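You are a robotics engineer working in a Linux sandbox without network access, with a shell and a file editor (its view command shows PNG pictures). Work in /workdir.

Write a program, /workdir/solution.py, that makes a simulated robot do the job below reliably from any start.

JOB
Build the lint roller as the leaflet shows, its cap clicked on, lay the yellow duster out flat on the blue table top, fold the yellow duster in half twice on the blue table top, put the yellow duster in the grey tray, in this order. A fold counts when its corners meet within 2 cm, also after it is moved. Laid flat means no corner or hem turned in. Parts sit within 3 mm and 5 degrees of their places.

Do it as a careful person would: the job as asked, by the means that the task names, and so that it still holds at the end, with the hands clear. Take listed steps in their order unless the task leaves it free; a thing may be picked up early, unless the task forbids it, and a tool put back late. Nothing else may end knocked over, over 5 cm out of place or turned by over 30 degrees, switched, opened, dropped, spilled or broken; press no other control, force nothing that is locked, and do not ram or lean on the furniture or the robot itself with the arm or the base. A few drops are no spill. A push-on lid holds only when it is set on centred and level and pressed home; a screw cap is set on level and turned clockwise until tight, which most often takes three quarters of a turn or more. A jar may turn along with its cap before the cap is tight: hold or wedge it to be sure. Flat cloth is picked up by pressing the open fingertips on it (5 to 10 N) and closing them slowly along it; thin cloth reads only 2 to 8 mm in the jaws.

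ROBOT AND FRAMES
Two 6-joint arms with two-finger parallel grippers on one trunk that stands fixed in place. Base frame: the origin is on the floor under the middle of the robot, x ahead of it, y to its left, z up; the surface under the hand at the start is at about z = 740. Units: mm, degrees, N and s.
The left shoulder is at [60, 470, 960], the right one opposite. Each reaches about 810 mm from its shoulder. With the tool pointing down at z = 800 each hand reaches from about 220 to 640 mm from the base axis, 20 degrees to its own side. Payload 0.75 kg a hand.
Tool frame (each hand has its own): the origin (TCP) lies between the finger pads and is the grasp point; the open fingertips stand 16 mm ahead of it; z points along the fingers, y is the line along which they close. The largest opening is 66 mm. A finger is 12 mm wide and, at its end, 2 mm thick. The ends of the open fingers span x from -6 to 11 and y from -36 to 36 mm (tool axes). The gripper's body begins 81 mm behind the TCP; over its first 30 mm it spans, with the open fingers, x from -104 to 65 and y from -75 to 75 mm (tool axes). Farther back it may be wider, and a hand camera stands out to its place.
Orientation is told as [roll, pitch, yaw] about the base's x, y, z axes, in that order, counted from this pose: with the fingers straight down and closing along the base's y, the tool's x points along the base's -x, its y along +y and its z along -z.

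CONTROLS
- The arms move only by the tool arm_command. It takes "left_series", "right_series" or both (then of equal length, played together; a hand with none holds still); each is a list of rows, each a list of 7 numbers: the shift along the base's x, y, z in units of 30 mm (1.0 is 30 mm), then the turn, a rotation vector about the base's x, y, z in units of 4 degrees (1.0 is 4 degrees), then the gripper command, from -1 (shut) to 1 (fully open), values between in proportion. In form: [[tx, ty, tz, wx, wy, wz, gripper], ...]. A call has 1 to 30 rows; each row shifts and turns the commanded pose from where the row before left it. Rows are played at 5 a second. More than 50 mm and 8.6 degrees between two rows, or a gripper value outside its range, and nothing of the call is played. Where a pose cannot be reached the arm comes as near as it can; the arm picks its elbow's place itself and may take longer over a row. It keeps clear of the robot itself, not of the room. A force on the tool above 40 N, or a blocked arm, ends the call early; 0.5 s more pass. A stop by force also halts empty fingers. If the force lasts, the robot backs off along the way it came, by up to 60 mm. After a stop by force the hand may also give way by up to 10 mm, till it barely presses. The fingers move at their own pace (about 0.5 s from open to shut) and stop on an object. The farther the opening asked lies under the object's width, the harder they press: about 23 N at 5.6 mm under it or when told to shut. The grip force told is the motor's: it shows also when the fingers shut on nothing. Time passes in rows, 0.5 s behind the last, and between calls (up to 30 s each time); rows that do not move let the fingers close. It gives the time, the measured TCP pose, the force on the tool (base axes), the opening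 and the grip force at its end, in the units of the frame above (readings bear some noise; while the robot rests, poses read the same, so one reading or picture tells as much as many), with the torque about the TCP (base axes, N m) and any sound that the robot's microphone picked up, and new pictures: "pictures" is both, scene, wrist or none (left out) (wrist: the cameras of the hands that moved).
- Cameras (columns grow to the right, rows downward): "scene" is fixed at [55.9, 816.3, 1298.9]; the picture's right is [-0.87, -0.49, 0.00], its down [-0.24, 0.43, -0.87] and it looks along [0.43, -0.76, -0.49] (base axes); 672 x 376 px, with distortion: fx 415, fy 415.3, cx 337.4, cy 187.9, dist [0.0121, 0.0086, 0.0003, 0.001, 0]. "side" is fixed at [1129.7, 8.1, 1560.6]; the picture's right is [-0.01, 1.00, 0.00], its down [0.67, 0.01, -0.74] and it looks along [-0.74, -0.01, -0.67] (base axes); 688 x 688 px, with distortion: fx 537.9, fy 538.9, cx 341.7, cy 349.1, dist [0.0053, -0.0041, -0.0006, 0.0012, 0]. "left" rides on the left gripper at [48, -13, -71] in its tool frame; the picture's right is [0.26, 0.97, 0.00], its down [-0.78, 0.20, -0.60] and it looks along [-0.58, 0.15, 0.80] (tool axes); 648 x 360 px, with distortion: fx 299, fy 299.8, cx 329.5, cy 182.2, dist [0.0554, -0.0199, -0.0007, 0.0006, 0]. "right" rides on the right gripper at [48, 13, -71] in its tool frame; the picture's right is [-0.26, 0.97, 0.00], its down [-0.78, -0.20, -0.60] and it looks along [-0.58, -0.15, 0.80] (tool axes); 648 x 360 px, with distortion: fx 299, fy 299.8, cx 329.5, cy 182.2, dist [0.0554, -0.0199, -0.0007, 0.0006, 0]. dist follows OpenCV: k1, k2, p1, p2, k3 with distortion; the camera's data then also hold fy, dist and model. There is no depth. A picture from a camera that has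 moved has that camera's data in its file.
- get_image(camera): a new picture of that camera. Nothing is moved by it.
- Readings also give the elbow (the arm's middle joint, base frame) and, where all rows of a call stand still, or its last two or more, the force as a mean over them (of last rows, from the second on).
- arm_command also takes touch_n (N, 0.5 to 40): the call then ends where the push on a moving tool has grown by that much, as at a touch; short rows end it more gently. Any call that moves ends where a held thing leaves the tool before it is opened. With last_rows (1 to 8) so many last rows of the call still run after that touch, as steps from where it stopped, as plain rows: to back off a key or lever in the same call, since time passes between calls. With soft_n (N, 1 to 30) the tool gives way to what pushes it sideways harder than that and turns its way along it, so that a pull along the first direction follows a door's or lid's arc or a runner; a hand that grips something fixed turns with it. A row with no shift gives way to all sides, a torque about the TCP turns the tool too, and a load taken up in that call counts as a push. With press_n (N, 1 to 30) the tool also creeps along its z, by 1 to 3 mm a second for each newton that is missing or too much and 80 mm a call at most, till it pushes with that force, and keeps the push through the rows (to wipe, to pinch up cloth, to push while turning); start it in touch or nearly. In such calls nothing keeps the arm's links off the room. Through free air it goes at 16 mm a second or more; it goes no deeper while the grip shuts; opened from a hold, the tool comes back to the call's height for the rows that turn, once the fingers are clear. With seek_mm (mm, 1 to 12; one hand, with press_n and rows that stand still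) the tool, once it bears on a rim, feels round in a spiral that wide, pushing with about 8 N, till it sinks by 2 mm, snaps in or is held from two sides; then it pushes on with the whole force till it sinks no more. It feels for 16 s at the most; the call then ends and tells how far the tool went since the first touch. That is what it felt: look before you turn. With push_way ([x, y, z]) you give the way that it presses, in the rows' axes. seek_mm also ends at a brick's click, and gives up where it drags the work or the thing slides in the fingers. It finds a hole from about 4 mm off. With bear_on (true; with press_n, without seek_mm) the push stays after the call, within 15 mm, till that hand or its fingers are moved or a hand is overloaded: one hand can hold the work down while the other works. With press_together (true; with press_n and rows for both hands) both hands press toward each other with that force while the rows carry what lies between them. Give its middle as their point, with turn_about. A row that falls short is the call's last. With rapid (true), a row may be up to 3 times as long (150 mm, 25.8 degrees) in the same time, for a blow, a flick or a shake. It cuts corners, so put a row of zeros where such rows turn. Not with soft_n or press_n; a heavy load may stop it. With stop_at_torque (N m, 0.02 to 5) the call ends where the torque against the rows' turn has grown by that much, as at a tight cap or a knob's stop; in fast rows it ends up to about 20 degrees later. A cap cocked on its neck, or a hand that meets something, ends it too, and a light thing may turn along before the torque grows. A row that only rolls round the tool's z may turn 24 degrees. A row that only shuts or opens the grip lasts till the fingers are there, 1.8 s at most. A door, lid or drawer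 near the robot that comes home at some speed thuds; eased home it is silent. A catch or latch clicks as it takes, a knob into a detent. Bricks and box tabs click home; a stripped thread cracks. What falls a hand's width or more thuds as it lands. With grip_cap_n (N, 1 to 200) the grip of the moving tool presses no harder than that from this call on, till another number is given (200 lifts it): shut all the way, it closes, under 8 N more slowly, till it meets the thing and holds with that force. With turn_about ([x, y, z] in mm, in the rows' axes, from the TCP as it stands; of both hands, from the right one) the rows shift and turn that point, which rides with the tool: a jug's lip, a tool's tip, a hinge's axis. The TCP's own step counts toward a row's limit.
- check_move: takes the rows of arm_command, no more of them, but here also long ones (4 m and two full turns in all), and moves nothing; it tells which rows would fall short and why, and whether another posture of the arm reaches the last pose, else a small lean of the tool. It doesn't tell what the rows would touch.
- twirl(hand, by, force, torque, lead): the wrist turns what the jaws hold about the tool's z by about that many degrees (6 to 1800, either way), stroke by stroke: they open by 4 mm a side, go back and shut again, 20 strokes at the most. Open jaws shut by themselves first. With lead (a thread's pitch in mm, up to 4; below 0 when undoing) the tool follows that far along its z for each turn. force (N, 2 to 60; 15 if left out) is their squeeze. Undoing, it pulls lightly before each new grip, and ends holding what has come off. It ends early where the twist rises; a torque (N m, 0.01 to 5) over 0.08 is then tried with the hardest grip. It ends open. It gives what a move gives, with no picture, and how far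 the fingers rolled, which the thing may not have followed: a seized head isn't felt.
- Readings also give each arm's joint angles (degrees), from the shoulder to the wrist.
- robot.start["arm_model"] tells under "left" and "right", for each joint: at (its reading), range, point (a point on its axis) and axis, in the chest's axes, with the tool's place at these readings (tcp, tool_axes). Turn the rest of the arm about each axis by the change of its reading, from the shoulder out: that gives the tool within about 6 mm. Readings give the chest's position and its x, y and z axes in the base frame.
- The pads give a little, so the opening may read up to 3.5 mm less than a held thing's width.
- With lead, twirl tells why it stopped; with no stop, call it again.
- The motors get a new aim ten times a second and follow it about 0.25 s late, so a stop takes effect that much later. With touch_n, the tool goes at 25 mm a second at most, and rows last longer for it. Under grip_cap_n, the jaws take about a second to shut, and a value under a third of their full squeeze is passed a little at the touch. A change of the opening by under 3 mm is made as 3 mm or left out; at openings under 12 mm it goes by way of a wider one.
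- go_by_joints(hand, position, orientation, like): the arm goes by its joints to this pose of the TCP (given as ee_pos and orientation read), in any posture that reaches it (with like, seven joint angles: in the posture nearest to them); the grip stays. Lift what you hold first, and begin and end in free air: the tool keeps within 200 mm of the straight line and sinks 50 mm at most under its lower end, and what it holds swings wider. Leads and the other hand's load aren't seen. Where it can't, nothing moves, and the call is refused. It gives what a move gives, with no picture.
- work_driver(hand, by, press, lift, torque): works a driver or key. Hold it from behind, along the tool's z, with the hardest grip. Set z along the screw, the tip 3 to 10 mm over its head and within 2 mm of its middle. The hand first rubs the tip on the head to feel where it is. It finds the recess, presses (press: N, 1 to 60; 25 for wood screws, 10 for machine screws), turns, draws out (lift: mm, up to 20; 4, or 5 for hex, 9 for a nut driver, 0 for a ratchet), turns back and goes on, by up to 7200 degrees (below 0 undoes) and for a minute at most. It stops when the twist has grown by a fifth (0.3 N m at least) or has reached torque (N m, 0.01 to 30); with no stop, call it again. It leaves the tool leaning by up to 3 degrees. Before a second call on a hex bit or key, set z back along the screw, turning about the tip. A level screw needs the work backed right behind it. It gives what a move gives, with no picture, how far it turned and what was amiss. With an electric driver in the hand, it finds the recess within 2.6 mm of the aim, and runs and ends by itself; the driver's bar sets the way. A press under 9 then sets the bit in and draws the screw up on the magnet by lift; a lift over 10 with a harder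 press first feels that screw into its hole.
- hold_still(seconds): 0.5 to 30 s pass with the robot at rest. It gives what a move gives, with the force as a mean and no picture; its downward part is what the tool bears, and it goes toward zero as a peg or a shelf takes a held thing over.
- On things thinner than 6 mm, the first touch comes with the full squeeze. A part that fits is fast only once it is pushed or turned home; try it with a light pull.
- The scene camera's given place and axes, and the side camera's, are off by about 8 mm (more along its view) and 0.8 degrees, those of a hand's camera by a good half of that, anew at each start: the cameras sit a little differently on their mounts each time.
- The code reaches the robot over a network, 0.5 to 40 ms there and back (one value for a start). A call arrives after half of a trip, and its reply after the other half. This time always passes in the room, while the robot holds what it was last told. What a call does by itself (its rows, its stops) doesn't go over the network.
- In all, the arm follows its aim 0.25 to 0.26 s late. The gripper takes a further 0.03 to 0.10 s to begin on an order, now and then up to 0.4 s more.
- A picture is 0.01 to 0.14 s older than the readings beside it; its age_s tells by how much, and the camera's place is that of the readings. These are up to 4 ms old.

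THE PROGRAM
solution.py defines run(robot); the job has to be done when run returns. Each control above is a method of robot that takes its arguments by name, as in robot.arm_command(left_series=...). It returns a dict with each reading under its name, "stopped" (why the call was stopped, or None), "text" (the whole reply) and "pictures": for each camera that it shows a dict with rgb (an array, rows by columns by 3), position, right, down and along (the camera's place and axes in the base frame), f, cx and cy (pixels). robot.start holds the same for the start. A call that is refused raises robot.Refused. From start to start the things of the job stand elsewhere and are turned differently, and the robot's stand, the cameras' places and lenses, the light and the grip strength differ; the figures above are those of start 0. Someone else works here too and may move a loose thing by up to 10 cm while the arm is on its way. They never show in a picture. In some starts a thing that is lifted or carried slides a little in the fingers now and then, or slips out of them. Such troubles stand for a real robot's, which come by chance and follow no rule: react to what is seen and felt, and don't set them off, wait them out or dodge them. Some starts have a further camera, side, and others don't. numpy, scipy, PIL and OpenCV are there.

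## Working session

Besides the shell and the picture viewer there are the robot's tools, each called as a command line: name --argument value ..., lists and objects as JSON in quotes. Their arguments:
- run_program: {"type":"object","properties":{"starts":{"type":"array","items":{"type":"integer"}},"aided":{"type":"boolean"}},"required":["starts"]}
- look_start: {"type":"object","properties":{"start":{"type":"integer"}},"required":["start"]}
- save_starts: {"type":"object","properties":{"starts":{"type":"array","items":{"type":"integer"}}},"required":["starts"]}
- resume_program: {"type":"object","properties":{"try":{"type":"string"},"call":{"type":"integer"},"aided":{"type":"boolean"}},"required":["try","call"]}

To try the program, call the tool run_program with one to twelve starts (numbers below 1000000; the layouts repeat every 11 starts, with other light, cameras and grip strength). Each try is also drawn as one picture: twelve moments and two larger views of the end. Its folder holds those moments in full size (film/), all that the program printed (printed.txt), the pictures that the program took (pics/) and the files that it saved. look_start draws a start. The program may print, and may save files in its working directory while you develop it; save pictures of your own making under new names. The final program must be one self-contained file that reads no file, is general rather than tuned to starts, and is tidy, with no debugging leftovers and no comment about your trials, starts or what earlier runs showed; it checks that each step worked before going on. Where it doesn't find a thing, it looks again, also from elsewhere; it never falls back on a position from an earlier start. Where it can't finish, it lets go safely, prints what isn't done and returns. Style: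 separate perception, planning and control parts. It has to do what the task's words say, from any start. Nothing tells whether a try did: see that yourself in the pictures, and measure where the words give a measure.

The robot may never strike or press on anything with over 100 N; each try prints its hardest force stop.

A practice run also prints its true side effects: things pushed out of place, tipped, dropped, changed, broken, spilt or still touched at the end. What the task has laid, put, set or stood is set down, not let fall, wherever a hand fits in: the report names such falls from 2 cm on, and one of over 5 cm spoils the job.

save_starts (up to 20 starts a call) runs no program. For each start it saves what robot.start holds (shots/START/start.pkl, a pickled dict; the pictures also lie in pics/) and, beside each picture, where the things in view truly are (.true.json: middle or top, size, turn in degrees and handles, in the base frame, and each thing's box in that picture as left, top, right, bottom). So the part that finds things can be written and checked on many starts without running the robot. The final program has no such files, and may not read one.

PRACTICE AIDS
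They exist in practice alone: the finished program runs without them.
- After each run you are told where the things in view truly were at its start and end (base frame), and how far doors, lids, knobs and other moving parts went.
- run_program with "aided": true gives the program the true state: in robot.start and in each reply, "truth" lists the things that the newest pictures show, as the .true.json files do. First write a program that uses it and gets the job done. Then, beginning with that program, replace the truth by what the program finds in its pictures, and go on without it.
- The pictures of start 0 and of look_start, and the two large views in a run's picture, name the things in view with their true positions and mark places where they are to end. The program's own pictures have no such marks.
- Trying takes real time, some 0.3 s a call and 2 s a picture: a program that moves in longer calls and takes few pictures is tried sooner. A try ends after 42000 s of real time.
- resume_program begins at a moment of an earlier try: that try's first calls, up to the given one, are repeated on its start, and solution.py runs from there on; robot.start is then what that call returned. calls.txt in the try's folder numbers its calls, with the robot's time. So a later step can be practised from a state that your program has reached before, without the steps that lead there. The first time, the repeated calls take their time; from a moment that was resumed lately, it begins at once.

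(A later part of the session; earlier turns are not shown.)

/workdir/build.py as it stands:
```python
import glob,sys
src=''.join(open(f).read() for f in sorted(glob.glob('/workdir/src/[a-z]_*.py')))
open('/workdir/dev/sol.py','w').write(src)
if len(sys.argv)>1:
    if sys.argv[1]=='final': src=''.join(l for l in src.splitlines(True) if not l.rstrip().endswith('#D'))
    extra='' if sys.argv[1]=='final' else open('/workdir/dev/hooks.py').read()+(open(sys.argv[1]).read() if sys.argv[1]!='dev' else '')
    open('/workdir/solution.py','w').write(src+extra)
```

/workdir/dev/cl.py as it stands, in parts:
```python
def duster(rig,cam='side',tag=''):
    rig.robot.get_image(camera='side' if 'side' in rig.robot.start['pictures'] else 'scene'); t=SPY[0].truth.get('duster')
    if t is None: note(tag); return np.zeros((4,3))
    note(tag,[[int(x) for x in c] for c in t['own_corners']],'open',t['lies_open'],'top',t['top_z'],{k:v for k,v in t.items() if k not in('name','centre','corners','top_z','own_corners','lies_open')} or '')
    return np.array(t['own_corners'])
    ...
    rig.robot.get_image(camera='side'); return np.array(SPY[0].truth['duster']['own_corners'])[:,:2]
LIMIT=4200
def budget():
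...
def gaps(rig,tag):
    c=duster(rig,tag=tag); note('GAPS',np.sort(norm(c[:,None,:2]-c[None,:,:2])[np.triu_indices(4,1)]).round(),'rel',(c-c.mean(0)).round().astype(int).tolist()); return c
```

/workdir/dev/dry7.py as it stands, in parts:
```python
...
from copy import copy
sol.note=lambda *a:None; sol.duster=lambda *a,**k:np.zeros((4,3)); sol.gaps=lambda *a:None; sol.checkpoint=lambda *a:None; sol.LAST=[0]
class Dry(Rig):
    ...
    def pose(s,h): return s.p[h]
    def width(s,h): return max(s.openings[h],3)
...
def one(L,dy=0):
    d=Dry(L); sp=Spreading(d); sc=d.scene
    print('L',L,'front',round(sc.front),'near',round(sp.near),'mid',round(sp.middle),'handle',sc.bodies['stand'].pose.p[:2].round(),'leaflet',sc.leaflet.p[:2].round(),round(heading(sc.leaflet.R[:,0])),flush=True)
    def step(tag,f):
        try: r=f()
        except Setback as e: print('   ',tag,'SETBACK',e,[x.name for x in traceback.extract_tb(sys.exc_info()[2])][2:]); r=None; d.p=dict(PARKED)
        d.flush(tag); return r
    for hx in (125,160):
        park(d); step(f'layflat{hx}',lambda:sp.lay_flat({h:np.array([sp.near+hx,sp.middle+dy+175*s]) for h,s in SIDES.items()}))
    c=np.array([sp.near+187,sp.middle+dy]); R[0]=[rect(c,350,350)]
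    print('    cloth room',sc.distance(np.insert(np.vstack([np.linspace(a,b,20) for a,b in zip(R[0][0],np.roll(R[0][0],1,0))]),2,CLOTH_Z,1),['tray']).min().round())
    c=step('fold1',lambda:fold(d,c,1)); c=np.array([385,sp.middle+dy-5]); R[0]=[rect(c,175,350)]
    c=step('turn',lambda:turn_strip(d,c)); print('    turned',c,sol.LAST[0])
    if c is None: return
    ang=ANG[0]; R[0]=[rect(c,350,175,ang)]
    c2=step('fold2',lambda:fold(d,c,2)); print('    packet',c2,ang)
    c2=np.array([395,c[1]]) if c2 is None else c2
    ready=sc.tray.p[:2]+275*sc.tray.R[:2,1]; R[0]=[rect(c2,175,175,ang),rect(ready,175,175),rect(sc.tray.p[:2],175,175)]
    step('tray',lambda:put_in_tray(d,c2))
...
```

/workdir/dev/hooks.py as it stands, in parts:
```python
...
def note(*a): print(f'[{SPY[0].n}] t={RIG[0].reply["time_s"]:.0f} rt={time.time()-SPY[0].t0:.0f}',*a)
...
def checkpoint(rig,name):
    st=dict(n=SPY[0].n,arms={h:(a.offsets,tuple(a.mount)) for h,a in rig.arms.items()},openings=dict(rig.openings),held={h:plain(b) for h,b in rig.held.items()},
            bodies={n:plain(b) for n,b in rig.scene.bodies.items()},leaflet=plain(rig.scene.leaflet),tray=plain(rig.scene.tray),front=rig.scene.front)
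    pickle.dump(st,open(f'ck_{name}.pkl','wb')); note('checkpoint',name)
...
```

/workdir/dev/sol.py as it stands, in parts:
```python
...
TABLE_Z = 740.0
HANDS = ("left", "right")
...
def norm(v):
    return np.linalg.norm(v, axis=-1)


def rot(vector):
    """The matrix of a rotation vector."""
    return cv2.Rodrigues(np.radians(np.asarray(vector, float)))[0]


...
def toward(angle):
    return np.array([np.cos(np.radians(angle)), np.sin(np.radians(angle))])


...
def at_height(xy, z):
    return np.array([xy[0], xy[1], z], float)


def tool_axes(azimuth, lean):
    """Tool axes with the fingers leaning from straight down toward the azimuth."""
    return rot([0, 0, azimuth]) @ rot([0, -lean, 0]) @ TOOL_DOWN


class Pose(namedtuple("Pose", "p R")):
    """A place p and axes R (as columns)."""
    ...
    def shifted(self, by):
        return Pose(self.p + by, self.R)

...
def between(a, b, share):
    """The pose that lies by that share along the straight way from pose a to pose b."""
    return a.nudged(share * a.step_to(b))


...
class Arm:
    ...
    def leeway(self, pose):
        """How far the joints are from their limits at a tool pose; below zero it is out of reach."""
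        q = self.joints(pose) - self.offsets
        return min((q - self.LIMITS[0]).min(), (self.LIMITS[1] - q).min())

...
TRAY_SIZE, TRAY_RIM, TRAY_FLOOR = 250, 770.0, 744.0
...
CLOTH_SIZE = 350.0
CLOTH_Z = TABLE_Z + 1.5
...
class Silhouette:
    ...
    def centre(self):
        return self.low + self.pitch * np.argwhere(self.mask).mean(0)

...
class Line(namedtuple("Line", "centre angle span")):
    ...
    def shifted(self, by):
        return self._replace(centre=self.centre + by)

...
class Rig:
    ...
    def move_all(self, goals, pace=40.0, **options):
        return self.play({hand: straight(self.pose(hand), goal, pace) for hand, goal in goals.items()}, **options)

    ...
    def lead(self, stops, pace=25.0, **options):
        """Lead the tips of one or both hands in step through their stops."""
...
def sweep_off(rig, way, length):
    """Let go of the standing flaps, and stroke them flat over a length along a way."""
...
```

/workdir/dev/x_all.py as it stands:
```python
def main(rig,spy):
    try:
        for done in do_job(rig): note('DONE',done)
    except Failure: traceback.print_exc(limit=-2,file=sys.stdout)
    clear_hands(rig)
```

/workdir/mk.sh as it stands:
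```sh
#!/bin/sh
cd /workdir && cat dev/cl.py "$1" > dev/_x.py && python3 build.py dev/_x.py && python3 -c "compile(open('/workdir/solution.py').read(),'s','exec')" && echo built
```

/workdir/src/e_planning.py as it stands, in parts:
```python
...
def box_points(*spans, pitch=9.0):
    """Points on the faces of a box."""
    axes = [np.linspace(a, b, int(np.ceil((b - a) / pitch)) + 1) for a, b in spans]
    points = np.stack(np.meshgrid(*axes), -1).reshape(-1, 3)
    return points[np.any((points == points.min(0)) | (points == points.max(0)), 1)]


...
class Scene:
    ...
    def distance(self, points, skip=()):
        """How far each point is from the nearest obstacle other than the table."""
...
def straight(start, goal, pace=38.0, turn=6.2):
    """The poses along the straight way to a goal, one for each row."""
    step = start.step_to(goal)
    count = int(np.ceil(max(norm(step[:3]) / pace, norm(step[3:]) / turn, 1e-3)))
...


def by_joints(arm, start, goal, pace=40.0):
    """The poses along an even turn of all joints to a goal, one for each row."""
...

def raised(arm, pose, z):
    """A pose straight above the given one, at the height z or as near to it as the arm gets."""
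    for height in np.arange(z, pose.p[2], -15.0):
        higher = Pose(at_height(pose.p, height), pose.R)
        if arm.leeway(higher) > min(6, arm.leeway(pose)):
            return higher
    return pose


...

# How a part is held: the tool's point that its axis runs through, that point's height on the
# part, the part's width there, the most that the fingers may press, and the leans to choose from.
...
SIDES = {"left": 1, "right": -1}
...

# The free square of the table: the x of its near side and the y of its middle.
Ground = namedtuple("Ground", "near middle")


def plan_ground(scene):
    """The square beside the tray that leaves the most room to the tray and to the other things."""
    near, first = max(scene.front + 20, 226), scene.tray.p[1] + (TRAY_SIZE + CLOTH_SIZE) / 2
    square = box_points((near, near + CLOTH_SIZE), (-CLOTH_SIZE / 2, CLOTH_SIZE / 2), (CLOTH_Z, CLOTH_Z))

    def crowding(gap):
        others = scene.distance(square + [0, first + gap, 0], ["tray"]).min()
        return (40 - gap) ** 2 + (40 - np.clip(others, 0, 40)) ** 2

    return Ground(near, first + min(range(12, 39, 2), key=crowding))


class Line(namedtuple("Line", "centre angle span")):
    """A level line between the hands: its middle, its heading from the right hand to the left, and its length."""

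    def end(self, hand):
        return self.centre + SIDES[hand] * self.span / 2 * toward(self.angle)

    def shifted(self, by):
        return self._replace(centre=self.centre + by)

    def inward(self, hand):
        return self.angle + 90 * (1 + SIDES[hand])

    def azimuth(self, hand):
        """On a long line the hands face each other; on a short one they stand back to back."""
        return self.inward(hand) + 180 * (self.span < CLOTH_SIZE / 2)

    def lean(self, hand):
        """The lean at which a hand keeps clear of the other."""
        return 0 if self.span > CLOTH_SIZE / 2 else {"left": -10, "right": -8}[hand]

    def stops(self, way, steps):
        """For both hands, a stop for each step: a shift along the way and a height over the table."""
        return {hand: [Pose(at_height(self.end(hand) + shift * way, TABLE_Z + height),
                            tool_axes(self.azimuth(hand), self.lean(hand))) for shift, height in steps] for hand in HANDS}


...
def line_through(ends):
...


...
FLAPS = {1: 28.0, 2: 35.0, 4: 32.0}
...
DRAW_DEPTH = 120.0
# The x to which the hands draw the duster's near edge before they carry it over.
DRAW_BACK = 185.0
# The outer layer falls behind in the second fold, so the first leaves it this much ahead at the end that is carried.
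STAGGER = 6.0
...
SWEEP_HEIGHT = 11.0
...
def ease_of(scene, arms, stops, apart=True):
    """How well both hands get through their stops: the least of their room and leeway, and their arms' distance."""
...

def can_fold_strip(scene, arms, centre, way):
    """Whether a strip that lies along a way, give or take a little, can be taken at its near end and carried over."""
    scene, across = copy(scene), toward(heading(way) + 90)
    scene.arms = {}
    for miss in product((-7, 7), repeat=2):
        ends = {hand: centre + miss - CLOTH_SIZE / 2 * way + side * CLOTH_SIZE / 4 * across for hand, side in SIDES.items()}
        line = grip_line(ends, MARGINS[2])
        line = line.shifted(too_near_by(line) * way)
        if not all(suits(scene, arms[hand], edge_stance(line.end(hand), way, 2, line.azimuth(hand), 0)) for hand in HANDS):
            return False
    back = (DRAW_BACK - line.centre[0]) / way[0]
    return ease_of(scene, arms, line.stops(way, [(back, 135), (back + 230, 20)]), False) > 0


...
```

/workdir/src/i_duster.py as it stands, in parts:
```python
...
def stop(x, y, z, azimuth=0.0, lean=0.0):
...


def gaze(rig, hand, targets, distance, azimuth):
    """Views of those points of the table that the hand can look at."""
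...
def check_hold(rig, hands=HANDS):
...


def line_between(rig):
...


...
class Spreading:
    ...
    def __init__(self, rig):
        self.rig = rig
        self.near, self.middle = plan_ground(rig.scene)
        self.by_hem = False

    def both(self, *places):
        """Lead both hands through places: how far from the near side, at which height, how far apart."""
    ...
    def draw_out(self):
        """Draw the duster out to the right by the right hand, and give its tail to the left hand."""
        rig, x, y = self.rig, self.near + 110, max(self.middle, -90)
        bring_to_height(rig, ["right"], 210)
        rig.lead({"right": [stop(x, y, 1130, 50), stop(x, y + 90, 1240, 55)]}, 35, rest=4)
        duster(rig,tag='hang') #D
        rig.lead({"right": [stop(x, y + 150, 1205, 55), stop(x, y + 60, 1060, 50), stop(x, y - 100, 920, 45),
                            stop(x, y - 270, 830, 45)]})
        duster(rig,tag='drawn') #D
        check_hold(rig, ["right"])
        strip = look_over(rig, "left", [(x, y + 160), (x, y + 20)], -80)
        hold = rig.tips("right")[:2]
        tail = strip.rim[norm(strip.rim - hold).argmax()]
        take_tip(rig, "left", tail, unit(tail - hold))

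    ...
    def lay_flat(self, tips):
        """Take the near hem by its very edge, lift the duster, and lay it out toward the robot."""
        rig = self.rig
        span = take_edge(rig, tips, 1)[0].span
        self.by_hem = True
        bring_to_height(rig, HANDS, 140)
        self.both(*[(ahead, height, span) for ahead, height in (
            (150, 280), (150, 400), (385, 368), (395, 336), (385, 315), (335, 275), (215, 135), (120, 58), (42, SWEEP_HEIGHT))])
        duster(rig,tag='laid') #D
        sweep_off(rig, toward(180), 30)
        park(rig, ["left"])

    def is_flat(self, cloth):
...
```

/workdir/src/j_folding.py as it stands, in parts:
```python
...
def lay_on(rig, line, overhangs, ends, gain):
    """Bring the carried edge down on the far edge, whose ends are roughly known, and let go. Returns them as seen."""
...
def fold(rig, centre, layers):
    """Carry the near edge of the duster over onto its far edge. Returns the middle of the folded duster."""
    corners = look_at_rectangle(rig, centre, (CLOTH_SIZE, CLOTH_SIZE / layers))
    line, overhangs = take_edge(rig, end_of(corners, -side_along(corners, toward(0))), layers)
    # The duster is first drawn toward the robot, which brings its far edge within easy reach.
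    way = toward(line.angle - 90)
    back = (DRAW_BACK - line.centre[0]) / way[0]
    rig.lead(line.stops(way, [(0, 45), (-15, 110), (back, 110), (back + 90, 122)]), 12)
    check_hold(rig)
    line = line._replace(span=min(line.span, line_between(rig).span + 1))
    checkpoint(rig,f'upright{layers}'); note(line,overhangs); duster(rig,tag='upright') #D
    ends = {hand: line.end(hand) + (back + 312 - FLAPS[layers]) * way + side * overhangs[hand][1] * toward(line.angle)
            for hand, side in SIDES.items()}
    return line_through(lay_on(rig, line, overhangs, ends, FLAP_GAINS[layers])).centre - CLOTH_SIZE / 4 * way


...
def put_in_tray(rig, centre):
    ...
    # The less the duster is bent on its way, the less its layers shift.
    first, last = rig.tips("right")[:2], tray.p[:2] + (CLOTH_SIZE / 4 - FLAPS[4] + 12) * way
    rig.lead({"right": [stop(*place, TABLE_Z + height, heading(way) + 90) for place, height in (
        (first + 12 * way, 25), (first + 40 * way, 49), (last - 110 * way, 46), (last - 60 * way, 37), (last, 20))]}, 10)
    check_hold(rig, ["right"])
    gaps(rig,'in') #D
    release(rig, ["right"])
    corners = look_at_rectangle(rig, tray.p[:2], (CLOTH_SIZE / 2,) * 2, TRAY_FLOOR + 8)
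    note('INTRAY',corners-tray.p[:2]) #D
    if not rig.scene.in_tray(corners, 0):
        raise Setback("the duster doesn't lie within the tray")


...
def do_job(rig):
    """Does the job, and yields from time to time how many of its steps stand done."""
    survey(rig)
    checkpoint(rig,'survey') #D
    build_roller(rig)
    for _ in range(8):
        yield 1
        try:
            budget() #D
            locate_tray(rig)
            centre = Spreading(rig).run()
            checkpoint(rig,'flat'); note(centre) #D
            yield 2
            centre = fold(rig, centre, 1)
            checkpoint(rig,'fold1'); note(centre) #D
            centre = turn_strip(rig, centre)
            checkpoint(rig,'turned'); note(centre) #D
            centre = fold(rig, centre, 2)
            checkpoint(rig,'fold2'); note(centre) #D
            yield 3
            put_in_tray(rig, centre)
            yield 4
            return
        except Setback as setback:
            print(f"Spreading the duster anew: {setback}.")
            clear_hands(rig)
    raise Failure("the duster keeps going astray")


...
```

```bash
cd /workdir; python3 - <<'E'
import sys; sys.path.insert(0,'dev'); from ed import *
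cut('e_planning.py','def raised(arm, pose, z):','# How a part is held','''def raised(arm, pose, z, pull):
    """A pose above the given one and by a pull nearer to the robot, at the height z or as near to it as the arm gets."""
    for height in np.arange(z, pose.p[2], -15.0):
        higher = Pose(at_height(pose.p[:2] - [np.clip(pose.p[0] - 280, 0, pull), 0], height), pose.R)
        if arm.leeway(higher) > min(6, arm.leeway(pose)):
            return higher
    return pose


def plan_route(scene, arm, start, goal, points, pace=40.0):
    """The lowest way between two poses that keeps clear of things, or else the clearest one."""
    wanted = min(30, *(scene.room(arm, pose, points) - 3 for pose in (start, goal)))
    best = -np.inf, None
    for z, pull in [(z, 0) for z in (0, 860, 920, 980, 1030, 1080, 1130)] + [(1030, 90), (1130, 160)]:
        first, last = raised(arm, start, z, pull), raised(arm, goal, z, pull)
        middle = by_joints(arm, first, last, pace)
        path = (straight(start, first, pace) if first is not start else []) + middle
        path += straight(last, goal, pace) if last is not goal else []
        checked = [start] + path
        checked += [between(a, b, 0.5) for a, b in zip(checked, path)]
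        room = min(scene.room(arm, pose, points) for pose in checked)
        room = min(room - wanted, *(scene.room(arm, pose, points) - 25 for pose in middle[2:-2]), np.inf)
        if room >= 0:
            return path
        best = max(best, (room, path), key=lambda pair: pair[0])
    return best[1]


''')
cut('e_planning.py','# The free square of the table','class Line(','''# The free square of the table: the x of its near side and the y of its middle.
Ground = namedtuple("Ground", "near middle")
# From this x on, an upright hand that lays a hem down stays clear of the robot's base.
EASY_NEAR = 240


def plan_ground(scene):
    """The square beside the tray that leaves the most room to the tray, the other things and the table's edge."""
    first = scene.tray.p[1] + (TRAY_SIZE + CLOTH_SIZE) / 2
    square = box_points((0, CLOTH_SIZE), (-CLOTH_SIZE / 2, CLOTH_SIZE / 2), (CLOTH_Z, CLOTH_Z))

    def crowding(ground):
        others = scene.distance(square + [*ground, 0], ["tray"]).min()
        return ((40 - ground.middle + first) ** 2 + 2 * max(35 - others, 0) ** 2 + max(EASY_NEAR - ground.near, 0) ** 2
                + 4 * max(scene.front + 25 - ground.near, 0) ** 2)

    return min((Ground(near, first + gap) for near in range(206, 281, 2) for gap in range(14, 39, 2)), key=crowding)


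''')
sub('e_planning.py','''# The x to which the hands draw the duster's near edge before they carry it over.
DRAW_BACK = 185.0
''','''# Before they carry the near edge over, the hands draw it back to this x. The higher they hold it, the nearer the far edge comes.
DRAW_BACK = 185.0
FAR_EDGES = {110: 480, 150: 455, 190: 428}
''')
sub('e_planning.py','''def can_fold_strip(''','''def plan_draw_back(scene, arms, line, way):
    """The least height at which to draw a held edge back so that it can be laid on the far edge, and the ease of that."""
    scene, options = copy(scene), []
    scene.arms = {}
    for height, far in FAR_EDGES.items():
        steps = [((x - line.centre[0]) / way[0], z) for x, z in ((DRAW_BACK, height), (far - 35, 11), (far + 10, 11))]
        options.append((height, min(ease_of(scene, arms, line.stops(way, steps), False), 0)))
    return max(options, key=lambda option: option[1])


def can_fold_strip(''')
sub('e_planning.py','''    back = (DRAW_BACK - line.centre[0]) / way[0]
    return ease_of(scene, arms, line.stops(way, [(back, 135), (back + 230, 20)]), False) > 0
''','''    return plan_draw_back(scene, arms, line, way)[1] > -8
''')
cut('j_folding.py','    back = (DRAW_BACK - line.centre[0]) / way[0]','    return line_through(lay_on(','''    height, _ = plan_draw_back(rig.scene, rig.arms, line, way)
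    back, far = ((x - line.centre[0]) / way[0] for x in (DRAW_BACK, FAR_EDGES[height]))
    rig.lead(line.stops(way, [(0, 45), (-15, 110), (back, height), (far - 205, 122)]), 12)
    check_hold(rig)
    line = line._replace(span=min(line.span, line_between(rig).span + 1))
    checkpoint(rig,f'upright{layers}'); note(line,overhangs,height); duster(rig,tag='upright') #D
    ends = {hand: line.end(hand) + (far - 10) * way + side * overhangs[hand][1] * toward(line.angle) for hand, side in SIDES.items()}
''')
sub('i_duster.py','''        self.near, self.middle = plan_ground(rig.scene)
''','''        self.ground = plan_ground(rig.scene)
        self.near, self.middle = max(self.ground.near, EASY_NEAR) - 14, self.ground.middle
''')
cut('i_duster.py','        self.both(*[(ahead, height, span) for ahead','        duster(rig,tag=\'laid\')','''        nearer = max(EASY_NEAR - self.ground.near, 0)
        self.both((150, 280, span), (150, 400, span), *[(ahead - nearer, height, span) for ahead, height in (
            (375, 368), (385, 336), (377, 315), (335, 275), (215, 135), (120, 58), (65, 25))])
        # Near the robot's base, the hands lean away from it.
        rig.lead({hand: [Pose(np.array([self.ground.near + FLAPS[1], self.middle + side * span / 2, TABLE_Z + SWEEP_HEIGHT]),
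                              rot([0, 0.65 * nearer, 0]) @ tool_axes(-90 * side, 0))] for hand, side in SIDES.items()}, 10)
''')
sub('i_duster.py','''        rig, x, y = self.rig, self.near + 110, max(self.middle, -90)
''','''        rig, x, y = self.rig, self.near + 110, max(self.middle, -90)
        # A thick pleat holds several layers, and less of the duster hangs from it.
        length = 270 if rig.width("right") < 4.8 else 190
''')
sub('i_duster.py','stop(x, y - 270, 830, 45)','stop(x, y - length, 830, 45)')
sub('i_duster.py','''        tail = strip.rim[norm(strip.rim - hold).argmax()]''','''        tail = strip.rim[(norm(strip.rim - hold) * (strip.rim[:, 1] > hold[1])).argmax()]''')
# dev close-ups
sub('j_folding.py','''            checkpoint(rig,'fold1'); note(centre) #D
''','''            checkpoint(rig,'fold1'); note(centre); gaps(rig,'=FOLD1') #D
''')
sub('j_folding.py','''            checkpoint(rig,'fold2'); note(centre) #D
''','''            checkpoint(rig,'fold2'); note(centre); closeup(rig,'=FOLD2') #D
''')
sub('j_folding.py','''    note('INTRAY',corners-tray.p[:2]) #D
''','''    note('INTRAY',corners-tray.p[:2]); closeup(rig,'=END') #D
''')
E
cat >> dev/cl.py <<'E'
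def closeup(rig,tag):
    c=gaps(rig,tag).mean(0)[:2]
    if c[0]>0: gaze(rig,'right',[c+[-20,-20] if tag=='=FOLD2' else c+[20,-20]],240,15); note('closeup')
E
sed -i 's/^LIMIT=4200/LIMIT=4500/' dev/cl.py
sed -i "s/c=np.array(\[sp.near+187,sp.middle+dy\])/c=np.array([sp.ground.near+178,sp.middle+dy])/; s/'near',round(sp.near)/'near',round(sp.ground.near)/; s/^sol.note=lambda \*a:None/sol.note=lambda *a:(print('    height',a[2]) if a and isinstance(a[0],Line) else None)/" dev/dry7.py
python3 build.py; cd dev; (timeout 560 python3 dry7.py 0 1 2 4 5 > /tmp/d1.txt 2>&1 &  timeout 560 python3 dry7.py 7 6 8 9 10 > /tmp/d2.txt 2>&1; wait); cat /tmp/d1.txt /tmp/d2.txt | cut -c1-170
```

```text
L 0 front 194 near 240 mid -48 handle [488. 225.] leaflet [608. 278.] 16
    cloth room 46.0
    height 110
    turned [400 -65] -1.3062879025888208
    height 150
    packet [357.5 -72.6] 0
Traceback (most recent call last):
  File "/workdir/dev/dry7.py", line 69, in <module>
    for L in map(int,sys.argv[1:]): one(L)
                                    ~~~^^^
  File "/workdir/dev/dry7.py", line 61, in one
    step('tray',lambda:put_in_tray(d,c2))
    ~~~~^^^^^^^^^^^^^^^^^^^^^^^^^^^^^^^^^
  File "/workdir/dev/dry7.py", line 47, in step
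    try: r=f()
           ~^^
  File "/workdir/dev/dry7.py", line 61, in <lambda>
    step('tray',lambda:put_in_tray(d,c2))
                       ~~~~~~~~~~~^^^^^^
  File "/workdir/dev/sol.py", line 2456, in put_in_tray
    note('INTRAY',corners-tray.p[:2]); closeup(rig,'=END') #D
                                       ^^^^^^^
NameError: name 'closeup' is not defined
L 7 front 196 near 220 mid -152 handle [494. 122.] leaflet [596. 122.] 0
    layflat160 park/travel right room (8, (217, -313, 823), 12)
    cloth room 19.0
    height 110
    fold1 <lambda>/fold/lay_on/sweep_off left lee (1, (457, 0, 751), 7)
    turned [390 -65] -0.8836595600746477
    height 190
    packet [330.5 -72.6] 0
Traceback (most recent call last):
  File "/workdir/dev/dry7.py", line 69, in <module>
    for L in map(int,sys.argv[1:]): one(L)
                                    ~~~^^^
  File "/workdir/dev/dry7.py", line 61, in one
    step('tray',lambda:put_in_tray(d,c2))
    ~~~~^^^^^^^^^^^^^^^^^^^^^^^^^^^^^^^^^
  File "/workdir/dev/dry7.py", line 47, in step
    try: r=f()
           ~^^
  File "/workdir/dev/dry7.py", line 61, in <lambda>
    step('tray',lambda:put_in_tray(d,c2))
                       ~~~~~~~~~~~^^^^^^
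  File "/workdir/dev/sol.py", line 2456, in put_in_tray
    note('INTRAY',corners-tray.p[:2]); closeup(rig,'=END') #D
                                       ^^^^^^^
NameError: name 'closeup' is not defined
```

```bash
cd /workdir/dev; sed -i 's/sol.gaps=lambda/sol.closeup=sol.gaps=lambda/' dry7.py; (timeout 560 python3 dry7.py 0 1 2 4 5 > /tmp/d1.txt 2>&1 &  timeout 560 python3 dry7.py 7 6 8 9 10 > /tmp/d2.txt 2>&1; wait); cat /tmp/d1.txt /tmp/d2.txt | cut -c1-170; cat ../src/h_roller.py | sed -n '1,330p'
```

```text
L 0 front 194 near 240 mid -48 handle [488. 225.] leaflet [608. 278.] 16
    cloth room 46.0
    height 110
    turned [400 -65] -1.3062879025888208
    height 150
    packet [357.5 -72.6] 0
L 1 front 240 near 266 mid 0 handle [535. 277.] leaflet [656. 310.] 10
    cloth room 49.0
    height 110
    turned [410 -65] -1.607687059376417
    height 150
    packet [357.5 -72.6] 0
L 2 front 244 near 270 mid -58 handle [543. 222.] leaflet [648. 358.] -2
    cloth room 32.0
    height 110
    turned [410 -65] -1.607687059376417
    height 150
    packet [357.5 -72.6] 0
L 4 front 198 near 216 mid 0 handle [492. 275.] leaflet [628. 310.] -16
    cloth room 4.0
    height 110
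    fold1 step/<lambda>/fold/lar/travel right room (-2, (207, -143, 824), 15)
    turned [400 -65] -1.3062879025888208
    height 150
    packet [357.5 -72.6] 0
L 5 front 174 near 234 mid -28 handle [444. 274.] leaflet [548. 378.] -8
    cloth room 13.0
    height 110
    fold1 step/<lambda>/fold/lay_on right room (6, (441, -200, 757), 0)
    fold1 <lambda>/fold/lay_on/sweep_off right room (6, (447, -200, 751), 0)
    turned [400 -65] -1.3062879025888208
    height 150
    packet [357.5 -72.6] 0
L 7 front 196 near 220 mid -152 handle [494. 122.] leaflet [596. 122.] 0
    layflat160 park/travel right room (8, (217, -313, 823), 12)
    cloth room 19.0
    height 110
    fold1 <lambda>/fold/lay_on/sweep_off left lee (1, (457, 0, 751), 7)
    turned [390 -65] -0.8836595600746477
    height 190
    packet [330.5 -72.6] 0
L 6 front 178 near 232 mid -52 handle [449. 225.] leaflet [568. 302.] 16
    cloth room 28.0
    height 110
    turned [400 -65] -1.3062879025888208
    height 150
    packet [357.5 -72.6] 0
L 8 front 194 near 240 mid -100 handle [489. 176.] leaflet [684. 170.] 2
    cloth room 65.0
    height 110
    turned [400 -65] -1.3062879025888208
    height 150
    packet [357.5 -72.6] 0
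L 9 front 198 near 234 mid -104 handle [494. 169.] leaflet [620. 178.] 0
    cloth room 28.0
    height 110
    turned [410 -65] -1.1727946715507471
    height 150
    packet [358.4 -67.7] -6
L 10 front 200 near 236 mid -64 handle [492. 233.] leaflet [604. 346.] -10
    cloth room 24.0
    height 110
    turned [400 -65] -1.3062879025888208
    height 150
    packet [357.5 -72.6] 0


# ======================================================================================
# The job: the lint roller
# ======================================================================================

BUILDER, WATCHER = "left", "right"


def find_again(rig, names):
    """Look round until each of the loose parts is seen at its known place or found elsewhere."""
    bodies, views, missing = rig.scene.bodies, [], set(names)
    for pose in PART_VIEWS[BUILDER][4:] + PART_VIEWS[BUILDER][:4] + SECOND_VIEWS:
        views += tour(rig, BUILDER, [pose])
        missing -= {name for name in missing if name in bodies and still_there(bodies, views[-1], name)}
        for name in sorted(missing) if len(views) >= 3 else ():
            pairs = find_parts(views, name, *PARTS_AREA)
            if len(pairs) >= 2:
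                old=bodies.get(name) #D
                bodies[name] = Body(name, upright(np.median([face_centre(fit.body) for _, fit in pairs], 0)))
                missing.remove(name)
                note('found',name,bodies[name].pose.p,len(pairs),old and old.pose.p) #D
        if not missing:
            return
    raise Failure("can't find the " + " and the ".join(sorted(missing)) + " standing on the table")


def reach_for(rig, name):
    """Bring the open fingers before a part, as seen from there. Returns the pose that holds it."""
    scene = rig.scene
    for _ in range(5):
        rating, grasp = plan_grasp(scene, rig.arms[BUILDER], scene.bodies[name])
        note('grasp',name,round(rating),round(heading(grasp.R[:,2])),rig.arms[BUILDER].joints(grasp)) #D
        if rating < -3:
            raise Failure(f"there is no room to take the {name}")
        rig.travel(BUILDER, backed_off(grasp), opening=OPEN)
        body = sight(scene.bodies, rig.look(BUILDER), name)
        if body is None:
            find_again(rig, [name])
            continue
        moved = body.pose.p - scene.bodies[name].pose.p
        scene.bodies[name] = body
        if norm(moved) < 7:
            return grasp.shifted(moved)
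    raise Failure(f"the {name} doesn't stay in view")


def pick(rig, name, grasp):
    """Move the open fingers forward round an upright part and close them. Returns whether they hold it."""
    hold = HOLDS[name]
    for left in (45, 25, 12, 5, 0):
        rig.move(BUILDER, backed_off(grasp, left), pace=15, rest=0)
    rig.settle(BUILDER, grasp, 1.5, 4)
    rig.grip([BUILDER], (min(hold.width + 12, OPEN), hold.width - 8), rest=5, grip_cap_n=hold.squeeze)
    rig.grip([BUILDER], SHUT)
    note('width',rig.width(BUILDER),rig.reply['left_finger_force'],rig.pose(BUILDER).p-grasp.p) #D
    if abs(rig.width(BUILDER) - hold.width) > 5:
        let_go(rig)
        return False
    tool = rig.pose(BUILDER)
    in_hand = tool.inverse() @ Pose(rig.scene.bodies.pop(name).pose.p, rot([0, 0, heading(tool.R[:, 1]) - 90]))
    rig.held[BUILDER] = Body(name, in_hand.shifted([0, -in_hand.to_world(hold.height * UP)[1], 0]))
    return True


def let_go(rig):
    rig.grip([BUILDER], (rig.width(BUILDER), min(rig.width(BUILDER) + 18, OPEN)), rest=3, grip_cap_n=200)
    rig.held[BUILDER] = None
    rig.move(BUILDER, backed_off(rig.pose(BUILDER)), pace=15, opening=OPEN)


def check_stand(scene, view, trust, carried=()):
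    """Bring the handle's pose up to date; it has a little play in its holder."""
    handle = Body("handle", scene.bodies["stand"].pose)
    spread = trust * np.array([1, 1, 0.6, 0.15, 0.15, 1])
    fit = fit_body(view, handle, spread, 6, [*others_than(scene.bodies, "stand"), *carried], pivot=150)
    note('stand',round(fit.quality,2),len(fit.match.points),LAST[:5]) #D
    if fit.quality > 0.6 and len(fit.match.points) >= 40:
        shift = fit.body.pose.to_world(200 * UP) - handle.pose.to_world(200 * UP)
        for name, body in scene.bodies.items():
            if norm((body.pose.p - handle.pose.p)[:2]) < 10:
                scene.bodies[name] = Body(name, body.pose.shifted(shift))


class Fitting:
    """Lowers the held part along the stand's axis onto its seat, while the other hand's camera watches."""

    # Where to aim, along and across the fingers, when the part doesn't go in at once.
    AIMS = [(0, 0), (0, 0), (0, 1.5), (0, -1.5), (1.5, 0), (-1.5, 0), (0, 3), (0, -3), (0, 0)]

    def __init__(self, rig):
        self.rig, self.scene = rig, rig.scene
        self.name = rig.held[BUILDER].name
        self.seat, self.hold = SEATS[self.name], HOLDS[self.name]
        _, self.azimuth = plan_placing(self.scene, rig.arms[BUILDER], rig.held[BUILDER])
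        self.origin = self.part().pose
        self.level = rot([0, 0, self.azimuth])
        self.aim = np.zeros(3)
        self.lag = 0.0
        self.trace=[]; note('placing',round(_),round(self.azimuth)) #D

    def holds(self):
        return self.rig.held[BUILDER] is not None and abs(self.rig.width(BUILDER) - self.hold.width) < 6

    def part(self):
        if not self.holds():
            raise Setback(f"the {self.name} has slipped out of the fingers")
        return Body(self.name, self.rig.pose(BUILDER) @ self.rig.held[BUILDER].pose)

    def foot(self):
        """Where the part's foot is on the stand: along the fingers, across them and up."""
        return (self.part().pose.p - self.scene.bodies["stand"].pose.p) @ self.level

    def goal(self, height, tilt=0.0):
        place = on_stand(self.scene, height).shifted(self.level @ self.aim)
        return carrying(self.rig.held[BUILDER], Pose(place.p, rot(tilt * self.level[:, 1])), self.azimuth)

    def note_part(self, pose):
        self.rig.held[BUILDER] = Body(self.name, self.rig.pose(BUILDER).inverse() @ pose)

    def look_along(self, trust):
        """See the part and the stand by the hand's own camera, which tells best what lies across the fingers."""
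        view = self.rig.look(BUILDER)
        fit = fit_held(view, self.part(), (0.4, 1.5, 0.6, 2, 1, 1), others_than(self.scene.bodies))
        note('along',round(fit.quality,2),self.part().pose.step_to(fit.body.pose),self.rig.width(BUILDER)) #D
        if fit.quality > 0.5:
            self.note_part(fit.body.pose)
        if trust:
            check_stand(self.scene, view, trust, [self.part()])

    def look_across(self, held=True):
        """See by the other hand's camera how the part stands to its guide. Returns the part's foot, or None."""
        view, bodies = self.rig.look(WATCHER), self.scene.bodies
        view.mask_fingers(self.rig.pose(BUILDER), self.rig.width(BUILDER))
        part = self.part() if held else bodies[self.name]
        others = {name: body for name, body in bodies.items() if name != "stand"} | {self.name: part}
        handle = Body("handle", bodies["stand"].pose)
        for guide, spread, reach in ((handle, 4, 12), (handle, 1.5, 4), (others.get(self.seat.guide), 1, 4)):
            if guide is not None:
                top = height_of(guide.name)
                fit = fit_body(view, guide, spread * np.array([1, 1, 0.6, 0.2, 0.2, 1]), reach,
                               others_than(others, guide.name), pivot=top - 30)
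                note('  guide',guide.name,round(fit.quality,2),len(fit.match.points),LAST[:5]) #D
                if fit.quality > 0.55:
                    view.camera = view.camera.shifted(guide.pose.to_world(top * UP) - fit.body.pose.to_world(top * UP))
        fit = fit_held(view, part, (2, 0.3, 2, 0.3, 2, 1), others_than(others, self.name), height_of(self.name) > 50)
        note('across',round(fit.quality,2),len(fit.match.points),part.pose.step_to(fit.body.pose)) #D
        if fit.quality < 0.7 or len(fit.match.points) < 20:
            return None
        if held:
            self.note_part(fit.body.pose)
        return (fit.body.pose.p - handle.pose.p) @ self.level

    def step(self, down, gain):
        """Go down a little, and take back a share of the error to the side."""
        before = self.foot()
        x, y, _ = before - self.aim
        self.rig.shift(BUILDER, self.level @ [-gain * x, -gain * y, -down], pace=6, rest=0)
        self.lag = max(0.0, self.lag + down - 1.1 * (before - self.foot())[2])
        self.trace.append(self.foot()) #D

    def descend(self, height, stride, patience):
        """Go down to a height. Returns False where the command gets ahead of the part by patience."""
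        while self.foot()[2] > height:
            if self.lag > patience:
                return False
            self.step(np.clip(self.foot()[2] - height - 4, 2, stride), 0.3)
        return True

    def ease(self, rise=0.0):
        self.rig.shift(BUILDER, max(self.lag + rise, 0) * UP, pace=8, rest=0)
        self.lag = 0.0

    def arrive(self):
        """Come to the stand by way of a place from which it shows beside the part."""
        self.rig.shift(BUILDER, 25 * UP, pace=8, rest=0)
        aside = 0 if self.name in ("ring", "cap") else 70
        lookouts = [self.goal(self.seat.clear + HOVER).shifted(self.level @ [-100, y, 0]) for y in (aside, -aside)]
        self.rig.travel(BUILDER, max(lookouts, key=lambda pose: min(self.rig.arms[BUILDER].leeway(pose), 0)))
        self.look_along(1.5)
        self.rig.move(BUILDER, self.goal(self.seat.clear + HOVER + 8), pace=20)
        self.rig.travel(WATCHER, plan_watching(self.scene, self.rig.arms[WATCHER], self.azimuth))

    def sink_to(self, height):
        """Come down to a height in free air, and close in on the aim."""
        for _ in range(14):
            gap = self.foot()[2] - height
            if gap < 1 and norm((self.foot() - self.aim)[:2]) < 0.6:
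                break
            self.step(np.clip(0.5 * gap, 0, 5), 0.7)
        self.lag = 0.0

    def line_up(self):
        """Look at the part above the stand from both sides, then bring it just over its guide."""
        for height in (HOVER + 8, HOVER):
            self.rig.move(BUILDER, self.goal(self.seat.clear + height), pace=8, rest=0)
        self.look_along(0.8)
        self.look_across()
        for height in (HOVER - 5, HOVER - 10):
            self.rig.move(BUILDER, self.goal(self.seat.clear + height, self.seat.tilt), pace=8, rest=0)
        self.sink_to(self.seat.entry + 10)
        self.look_across()
        self.sink_to(self.seat.entry + (1.2 if self.seat.tilt else 3))

    def hook(self):
        """Draw a tilted sleeve's low rim against its guide, and set the sleeve upright about that rim."""
        self.aim[0] -= 5.5
        self.sink_to(self.seat.entry + 1.2)
        for share in (0.75, 0.5, 0.25, 0):
            self.rig.move(BUILDER, self.goal(self.seat.entry - 3 + 4 * share, share * self.seat.tilt), rest=0)
            self.trace.append(self.foot()) #D

    def enter(self):
        """Bring the part onto its guide."""
        for along, across in self.AIMS:
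            self.aim = np.array([along + (3.5 if self.seat.tilt else 0), across, 0.0])
            self.line_up()
            note('lined',*self.trace); self.trace=[] #D
            if self.seat.tilt:
                self.hook()
            ok=self.descend(self.seat.entry - (6 if self.seat.guide == "handle" else 12), 2, 9); note('ENTER',self.name,ok,*self.trace); self.trace=[] #D
            if self.descend(self.seat.entry - (6 if self.seat.guide == "handle" else 12), 2, 9):
                self.aim = np.zeros(3)
                self.look_along(0)
                self.look_across()
                if self.foot()[2] < self.seat.entry - 3 and norm(self.foot()[:2]) < 5:
                    return
            self.ease(4)
            self.rig.shift(BUILDER, (self.seat.clear + HOVER - self.foot()[2]) * UP, pace=8)
        raise Setback(f"the {self.name} doesn't go onto the handle")

    def click(self):
        """Press the cap down until it is heard to click."""
        self.rig.heard.clear()
        while self.lag < 55 and self.rig.force(BUILDER)[2] < 33:
            self.step(3, 0.7)
            if any(word in sound for sound in self.rig.heard for word in ("snap", "click")):
                return True
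        return False

    def push_home(self):
        """Bring the part from its guide's top to its seat."""
        for _ in range(6):
            if self.name != "cap":
                self.descend(self.seat.home - 4, 12, 7)
            clicked = self.name == "cap" and self.click()
            note('pushed',clicked,round(self.lag),*self.trace[::2],self.foot()); self.trace=[] #D
            self.ease(-4)
            if clicked:
                return
            self.look_along(0)
            self.look_across()
            if self.name != "cap" and self.foot()[2] < self.seat.home + 2.5:
                return
            self.rig.move(BUILDER, self.goal(self.foot()[2] + 4), pace=4)
        raise Setback(f"the {self.name} doesn't go home")

    def leave(self):
        """Let go, and look whether the part is on the stand. Returns its height over its seat, or None."""
        let_go(self.rig)
        seated = Body(self.name, Pose(self.scene.bodies["stand"].pose.p + self.seat.home * UP, self.level))
        self.scene.bodies[self.name] = seated
        check_stand(self.scene, self.rig.look(BUILDER), 1.5)
        foot = self.look_across(held=False)
        note('SEATED',self.name,foot,self.seat.home) #D
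        return None if foot is None else foot[2] - self.seat.home

    def take_again(self, gap):
        """Take hold of the part, which has stayed a gap above its seat, and bring it home."""
        body = self.scene.bodies[self.name] = Body(self.name, self.scene.bodies[self.name].pose.shifted(gap * UP))
        if pick(self.rig, self.name, holding(body, self.azimuth, self.hold.leans[0])):
            self.push_home()

    def put_back(self):
        """Draw the part off the stand and set it down where it stood."""
        rig = self.rig
        rig.shift(BUILDER, max(self.seat.clear + HOVER - self.foot()[2], 0) * UP, pace=8)
        rig.travel(WATCHER, PARKED[WATCHER])
        goal = carrying(rig.held[BUILDER], self.origin, heading(self.origin.R[:, 0]))
        rig.travel(BUILDER, goal.shifted(40 * UP))
        for rise in (20, 8, 3, 0, -1):
            rig.move(BUILDER, goal.shifted(rise * UP), pace=5, rest=0)
        let_go(rig)
        self.scene.bodies[self.name] = Body(self.name, upright(self.origin.p))

    def run(self):
        """Returns whether the part is on its seat; in any case the hand has let go of it."""
        try:
            self.arrive()
            self.enter()
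            self.push_home()
            gap = self.leave()
            if gap is not None and gap > 3:
                self.take_again(gap)
                self.leave()
            return True
        except Setback as setback:
            print(f"Trying again: {setback}.")
        if self.holds():
            self.put_back()
            return False
        gap = self.leave()
        if gap is None:
            del self.scene.bodies[self.name]
        elif gap > 2:
            self.take_again(gap)
            self.leave()
        return gap is not None


def build_roller(rig):
    for index, name in enumerate(PARTS):
        for attempt in range(4):
            if index or attempt or not all(part in rig.scene.bodies for part in PARTS):
                find_again(rig, PARTS[index:])
            seated = pick(rig, name, reach_for(rig, name)) and Fitting(rig).run()
            rig.travel(WATCHER, PARKED[WATCHER])
            if seated:
                break
        else:
            raise Failure(f"the {name} can't be put on the handle")
        checkpoint(rig,name); print({n:(t['centre'],t['tilt']) for n,t in SPY[0].truth.items() if n in ('stand',name)}) #D
    park(rig)
```

```bash
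cd /workdir; python3 - <<'E'
import sys; sys.path.insert(0,'dev'); from ed import *
sub('i_duster.py','''        sweep_off(rig, toward(180), 30)
''','''        sweep_off(rig, toward(180), 30)
        rig.move_all({hand: rig.pose(hand).shifted([50, 0, 20]) for hand in HANDS}, rest=0)
''')
E
./mk.sh dev/x_all.py; cat dev/hooks.py | head -70; du -sh runs; df -h /workdir | tail -1
```

```text
built


# ---------------- development hooks (never in the final file) ----------------
import sys, pickle, time, traceback, os
np.set_printoptions(suppress=True, linewidth=200, precision=1)
NAMES={'lint roller handle':'stand','bearing ring':'ring','roller drum':'drum','fresh lint roll':'roll','roller end cap':'cap','roller cover':'cover','yellow duster':'duster','grey tray':'tray','leaflet':'leaflet'}
class Spy:
    def __init__(s, robot):
        s.r=robot; s.start=robot.start; s.Refused=robot.Refused; s.log=[]; s.truth={}; s.n=0; s.t0=time.time(); s.keep('start',{},robot.start)
    def keep(s,name,kw,r):
        d={k:v for k,v in r.items() if k!='text'}; d['call']=name; d['n']=s.n; d['kw']=kw
        f=sys._getframe(2); tags=[]
        while f and f.f_code.co_name!='run': tags.append(f.f_code.co_name); f=f.f_back
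        d['tag']='/'.join(tags[::-1])
        if RIG[0] is not None: d['arms']={h:(a.offsets.copy(),tuple(a.mount)) for h,a in RIG[0].arms.items()}
        if d.get('pictures'): d['pictures']={c:{**p,'rgb':cv2.imencode('.jpg',np.asarray(p['rgb']),[1,95,cv2.IMWRITE_JPEG_SAMPLING_FACTOR,cv2.IMWRITE_JPEG_SAMPLING_FACTOR_444])[1]} for c,p in d['pictures'].items()}
        s.log.append(d)
        for t in r.get('truth',[]):
            if t['name'] in NAMES: s.truth[NAMES[t['name']]]=t
        if r.get('stopped') or r.get('heard'): print(f'  [{s.n}] {d["tag"]} stop:',r.get('stopped'),'| sound:',r.get('heard'))
    def __getattr__(s,name):
        def call(**kw):
            r=getattr(s.r,name)(**kw); s.n+=1; s.keep(name,kw,r); return r
        return call
RIG=[None]; SPY=[None]
def note(*a): print(f'[{SPY[0].n}] t={RIG[0].reply["time_s"]:.0f} rt={time.time()-SPY[0].t0:.0f}',*a)
def plain(x):
    if isinstance(x,Body): return ('B',x.name,tuple(x.pose))
    if isinstance(x,Pose): return ('P',tuple(x))
    return x
def unplain(x):
    if isinstance(x,tuple) and isinstance(x[0],str): return Body(x[1],Pose(*x[2])) if x[0]=='B' else Pose(*x[1])
    return x
def checkpoint(rig,name):
    st=dict(n=SPY[0].n,arms={h:(a.offsets,tuple(a.mount)) for h,a in rig.arms.items()},openings=dict(rig.openings),held={h:plain(b) for h,b in rig.held.items()},
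            bodies={n:plain(b) for n,b in rig.scene.bodies.items()},leaflet=plain(rig.scene.leaflet),tray=plain(rig.scene.tray),front=rig.scene.front)
    pickle.dump(st,open(f'ck_{name}.pkl','wb')); note('checkpoint',name)
def restore(rig,path):
    st=pickle.load(open(path,'rb'))
    for h,(o,m) in st['arms'].items(): rig.arms[h].offsets=o; rig.arms[h].mount=Pose(*m)
    rig.openings=st['openings']; rig.held={h:unplain(b) for h,b in st['held'].items()}
    rig.scene.bodies={n:unplain(b) for n,b in st['bodies'].items()}; rig.scene.leaflet=unplain(st['leaflet']); rig.scene.tray=unplain(st['tray'])
    SPY[0].n=st['n']; rig.scene.front=st.get('front') or rig.scene.bodies['stand'].pose.p[0]-280
def run(robot):
    sys.stdout=open('out.txt','w',buffering=1)
    spy=SPY[0]=Spy(robot); rig=RIG[0]=Rig(spy)
    try: main(rig,spy)
    except Exception: traceback.print_exc(file=sys.stdout)
    pickle.dump(spy.log,open('log.pkl','wb'))
11G	runs
/dev/vda        252G   12G   70G  15% /
```

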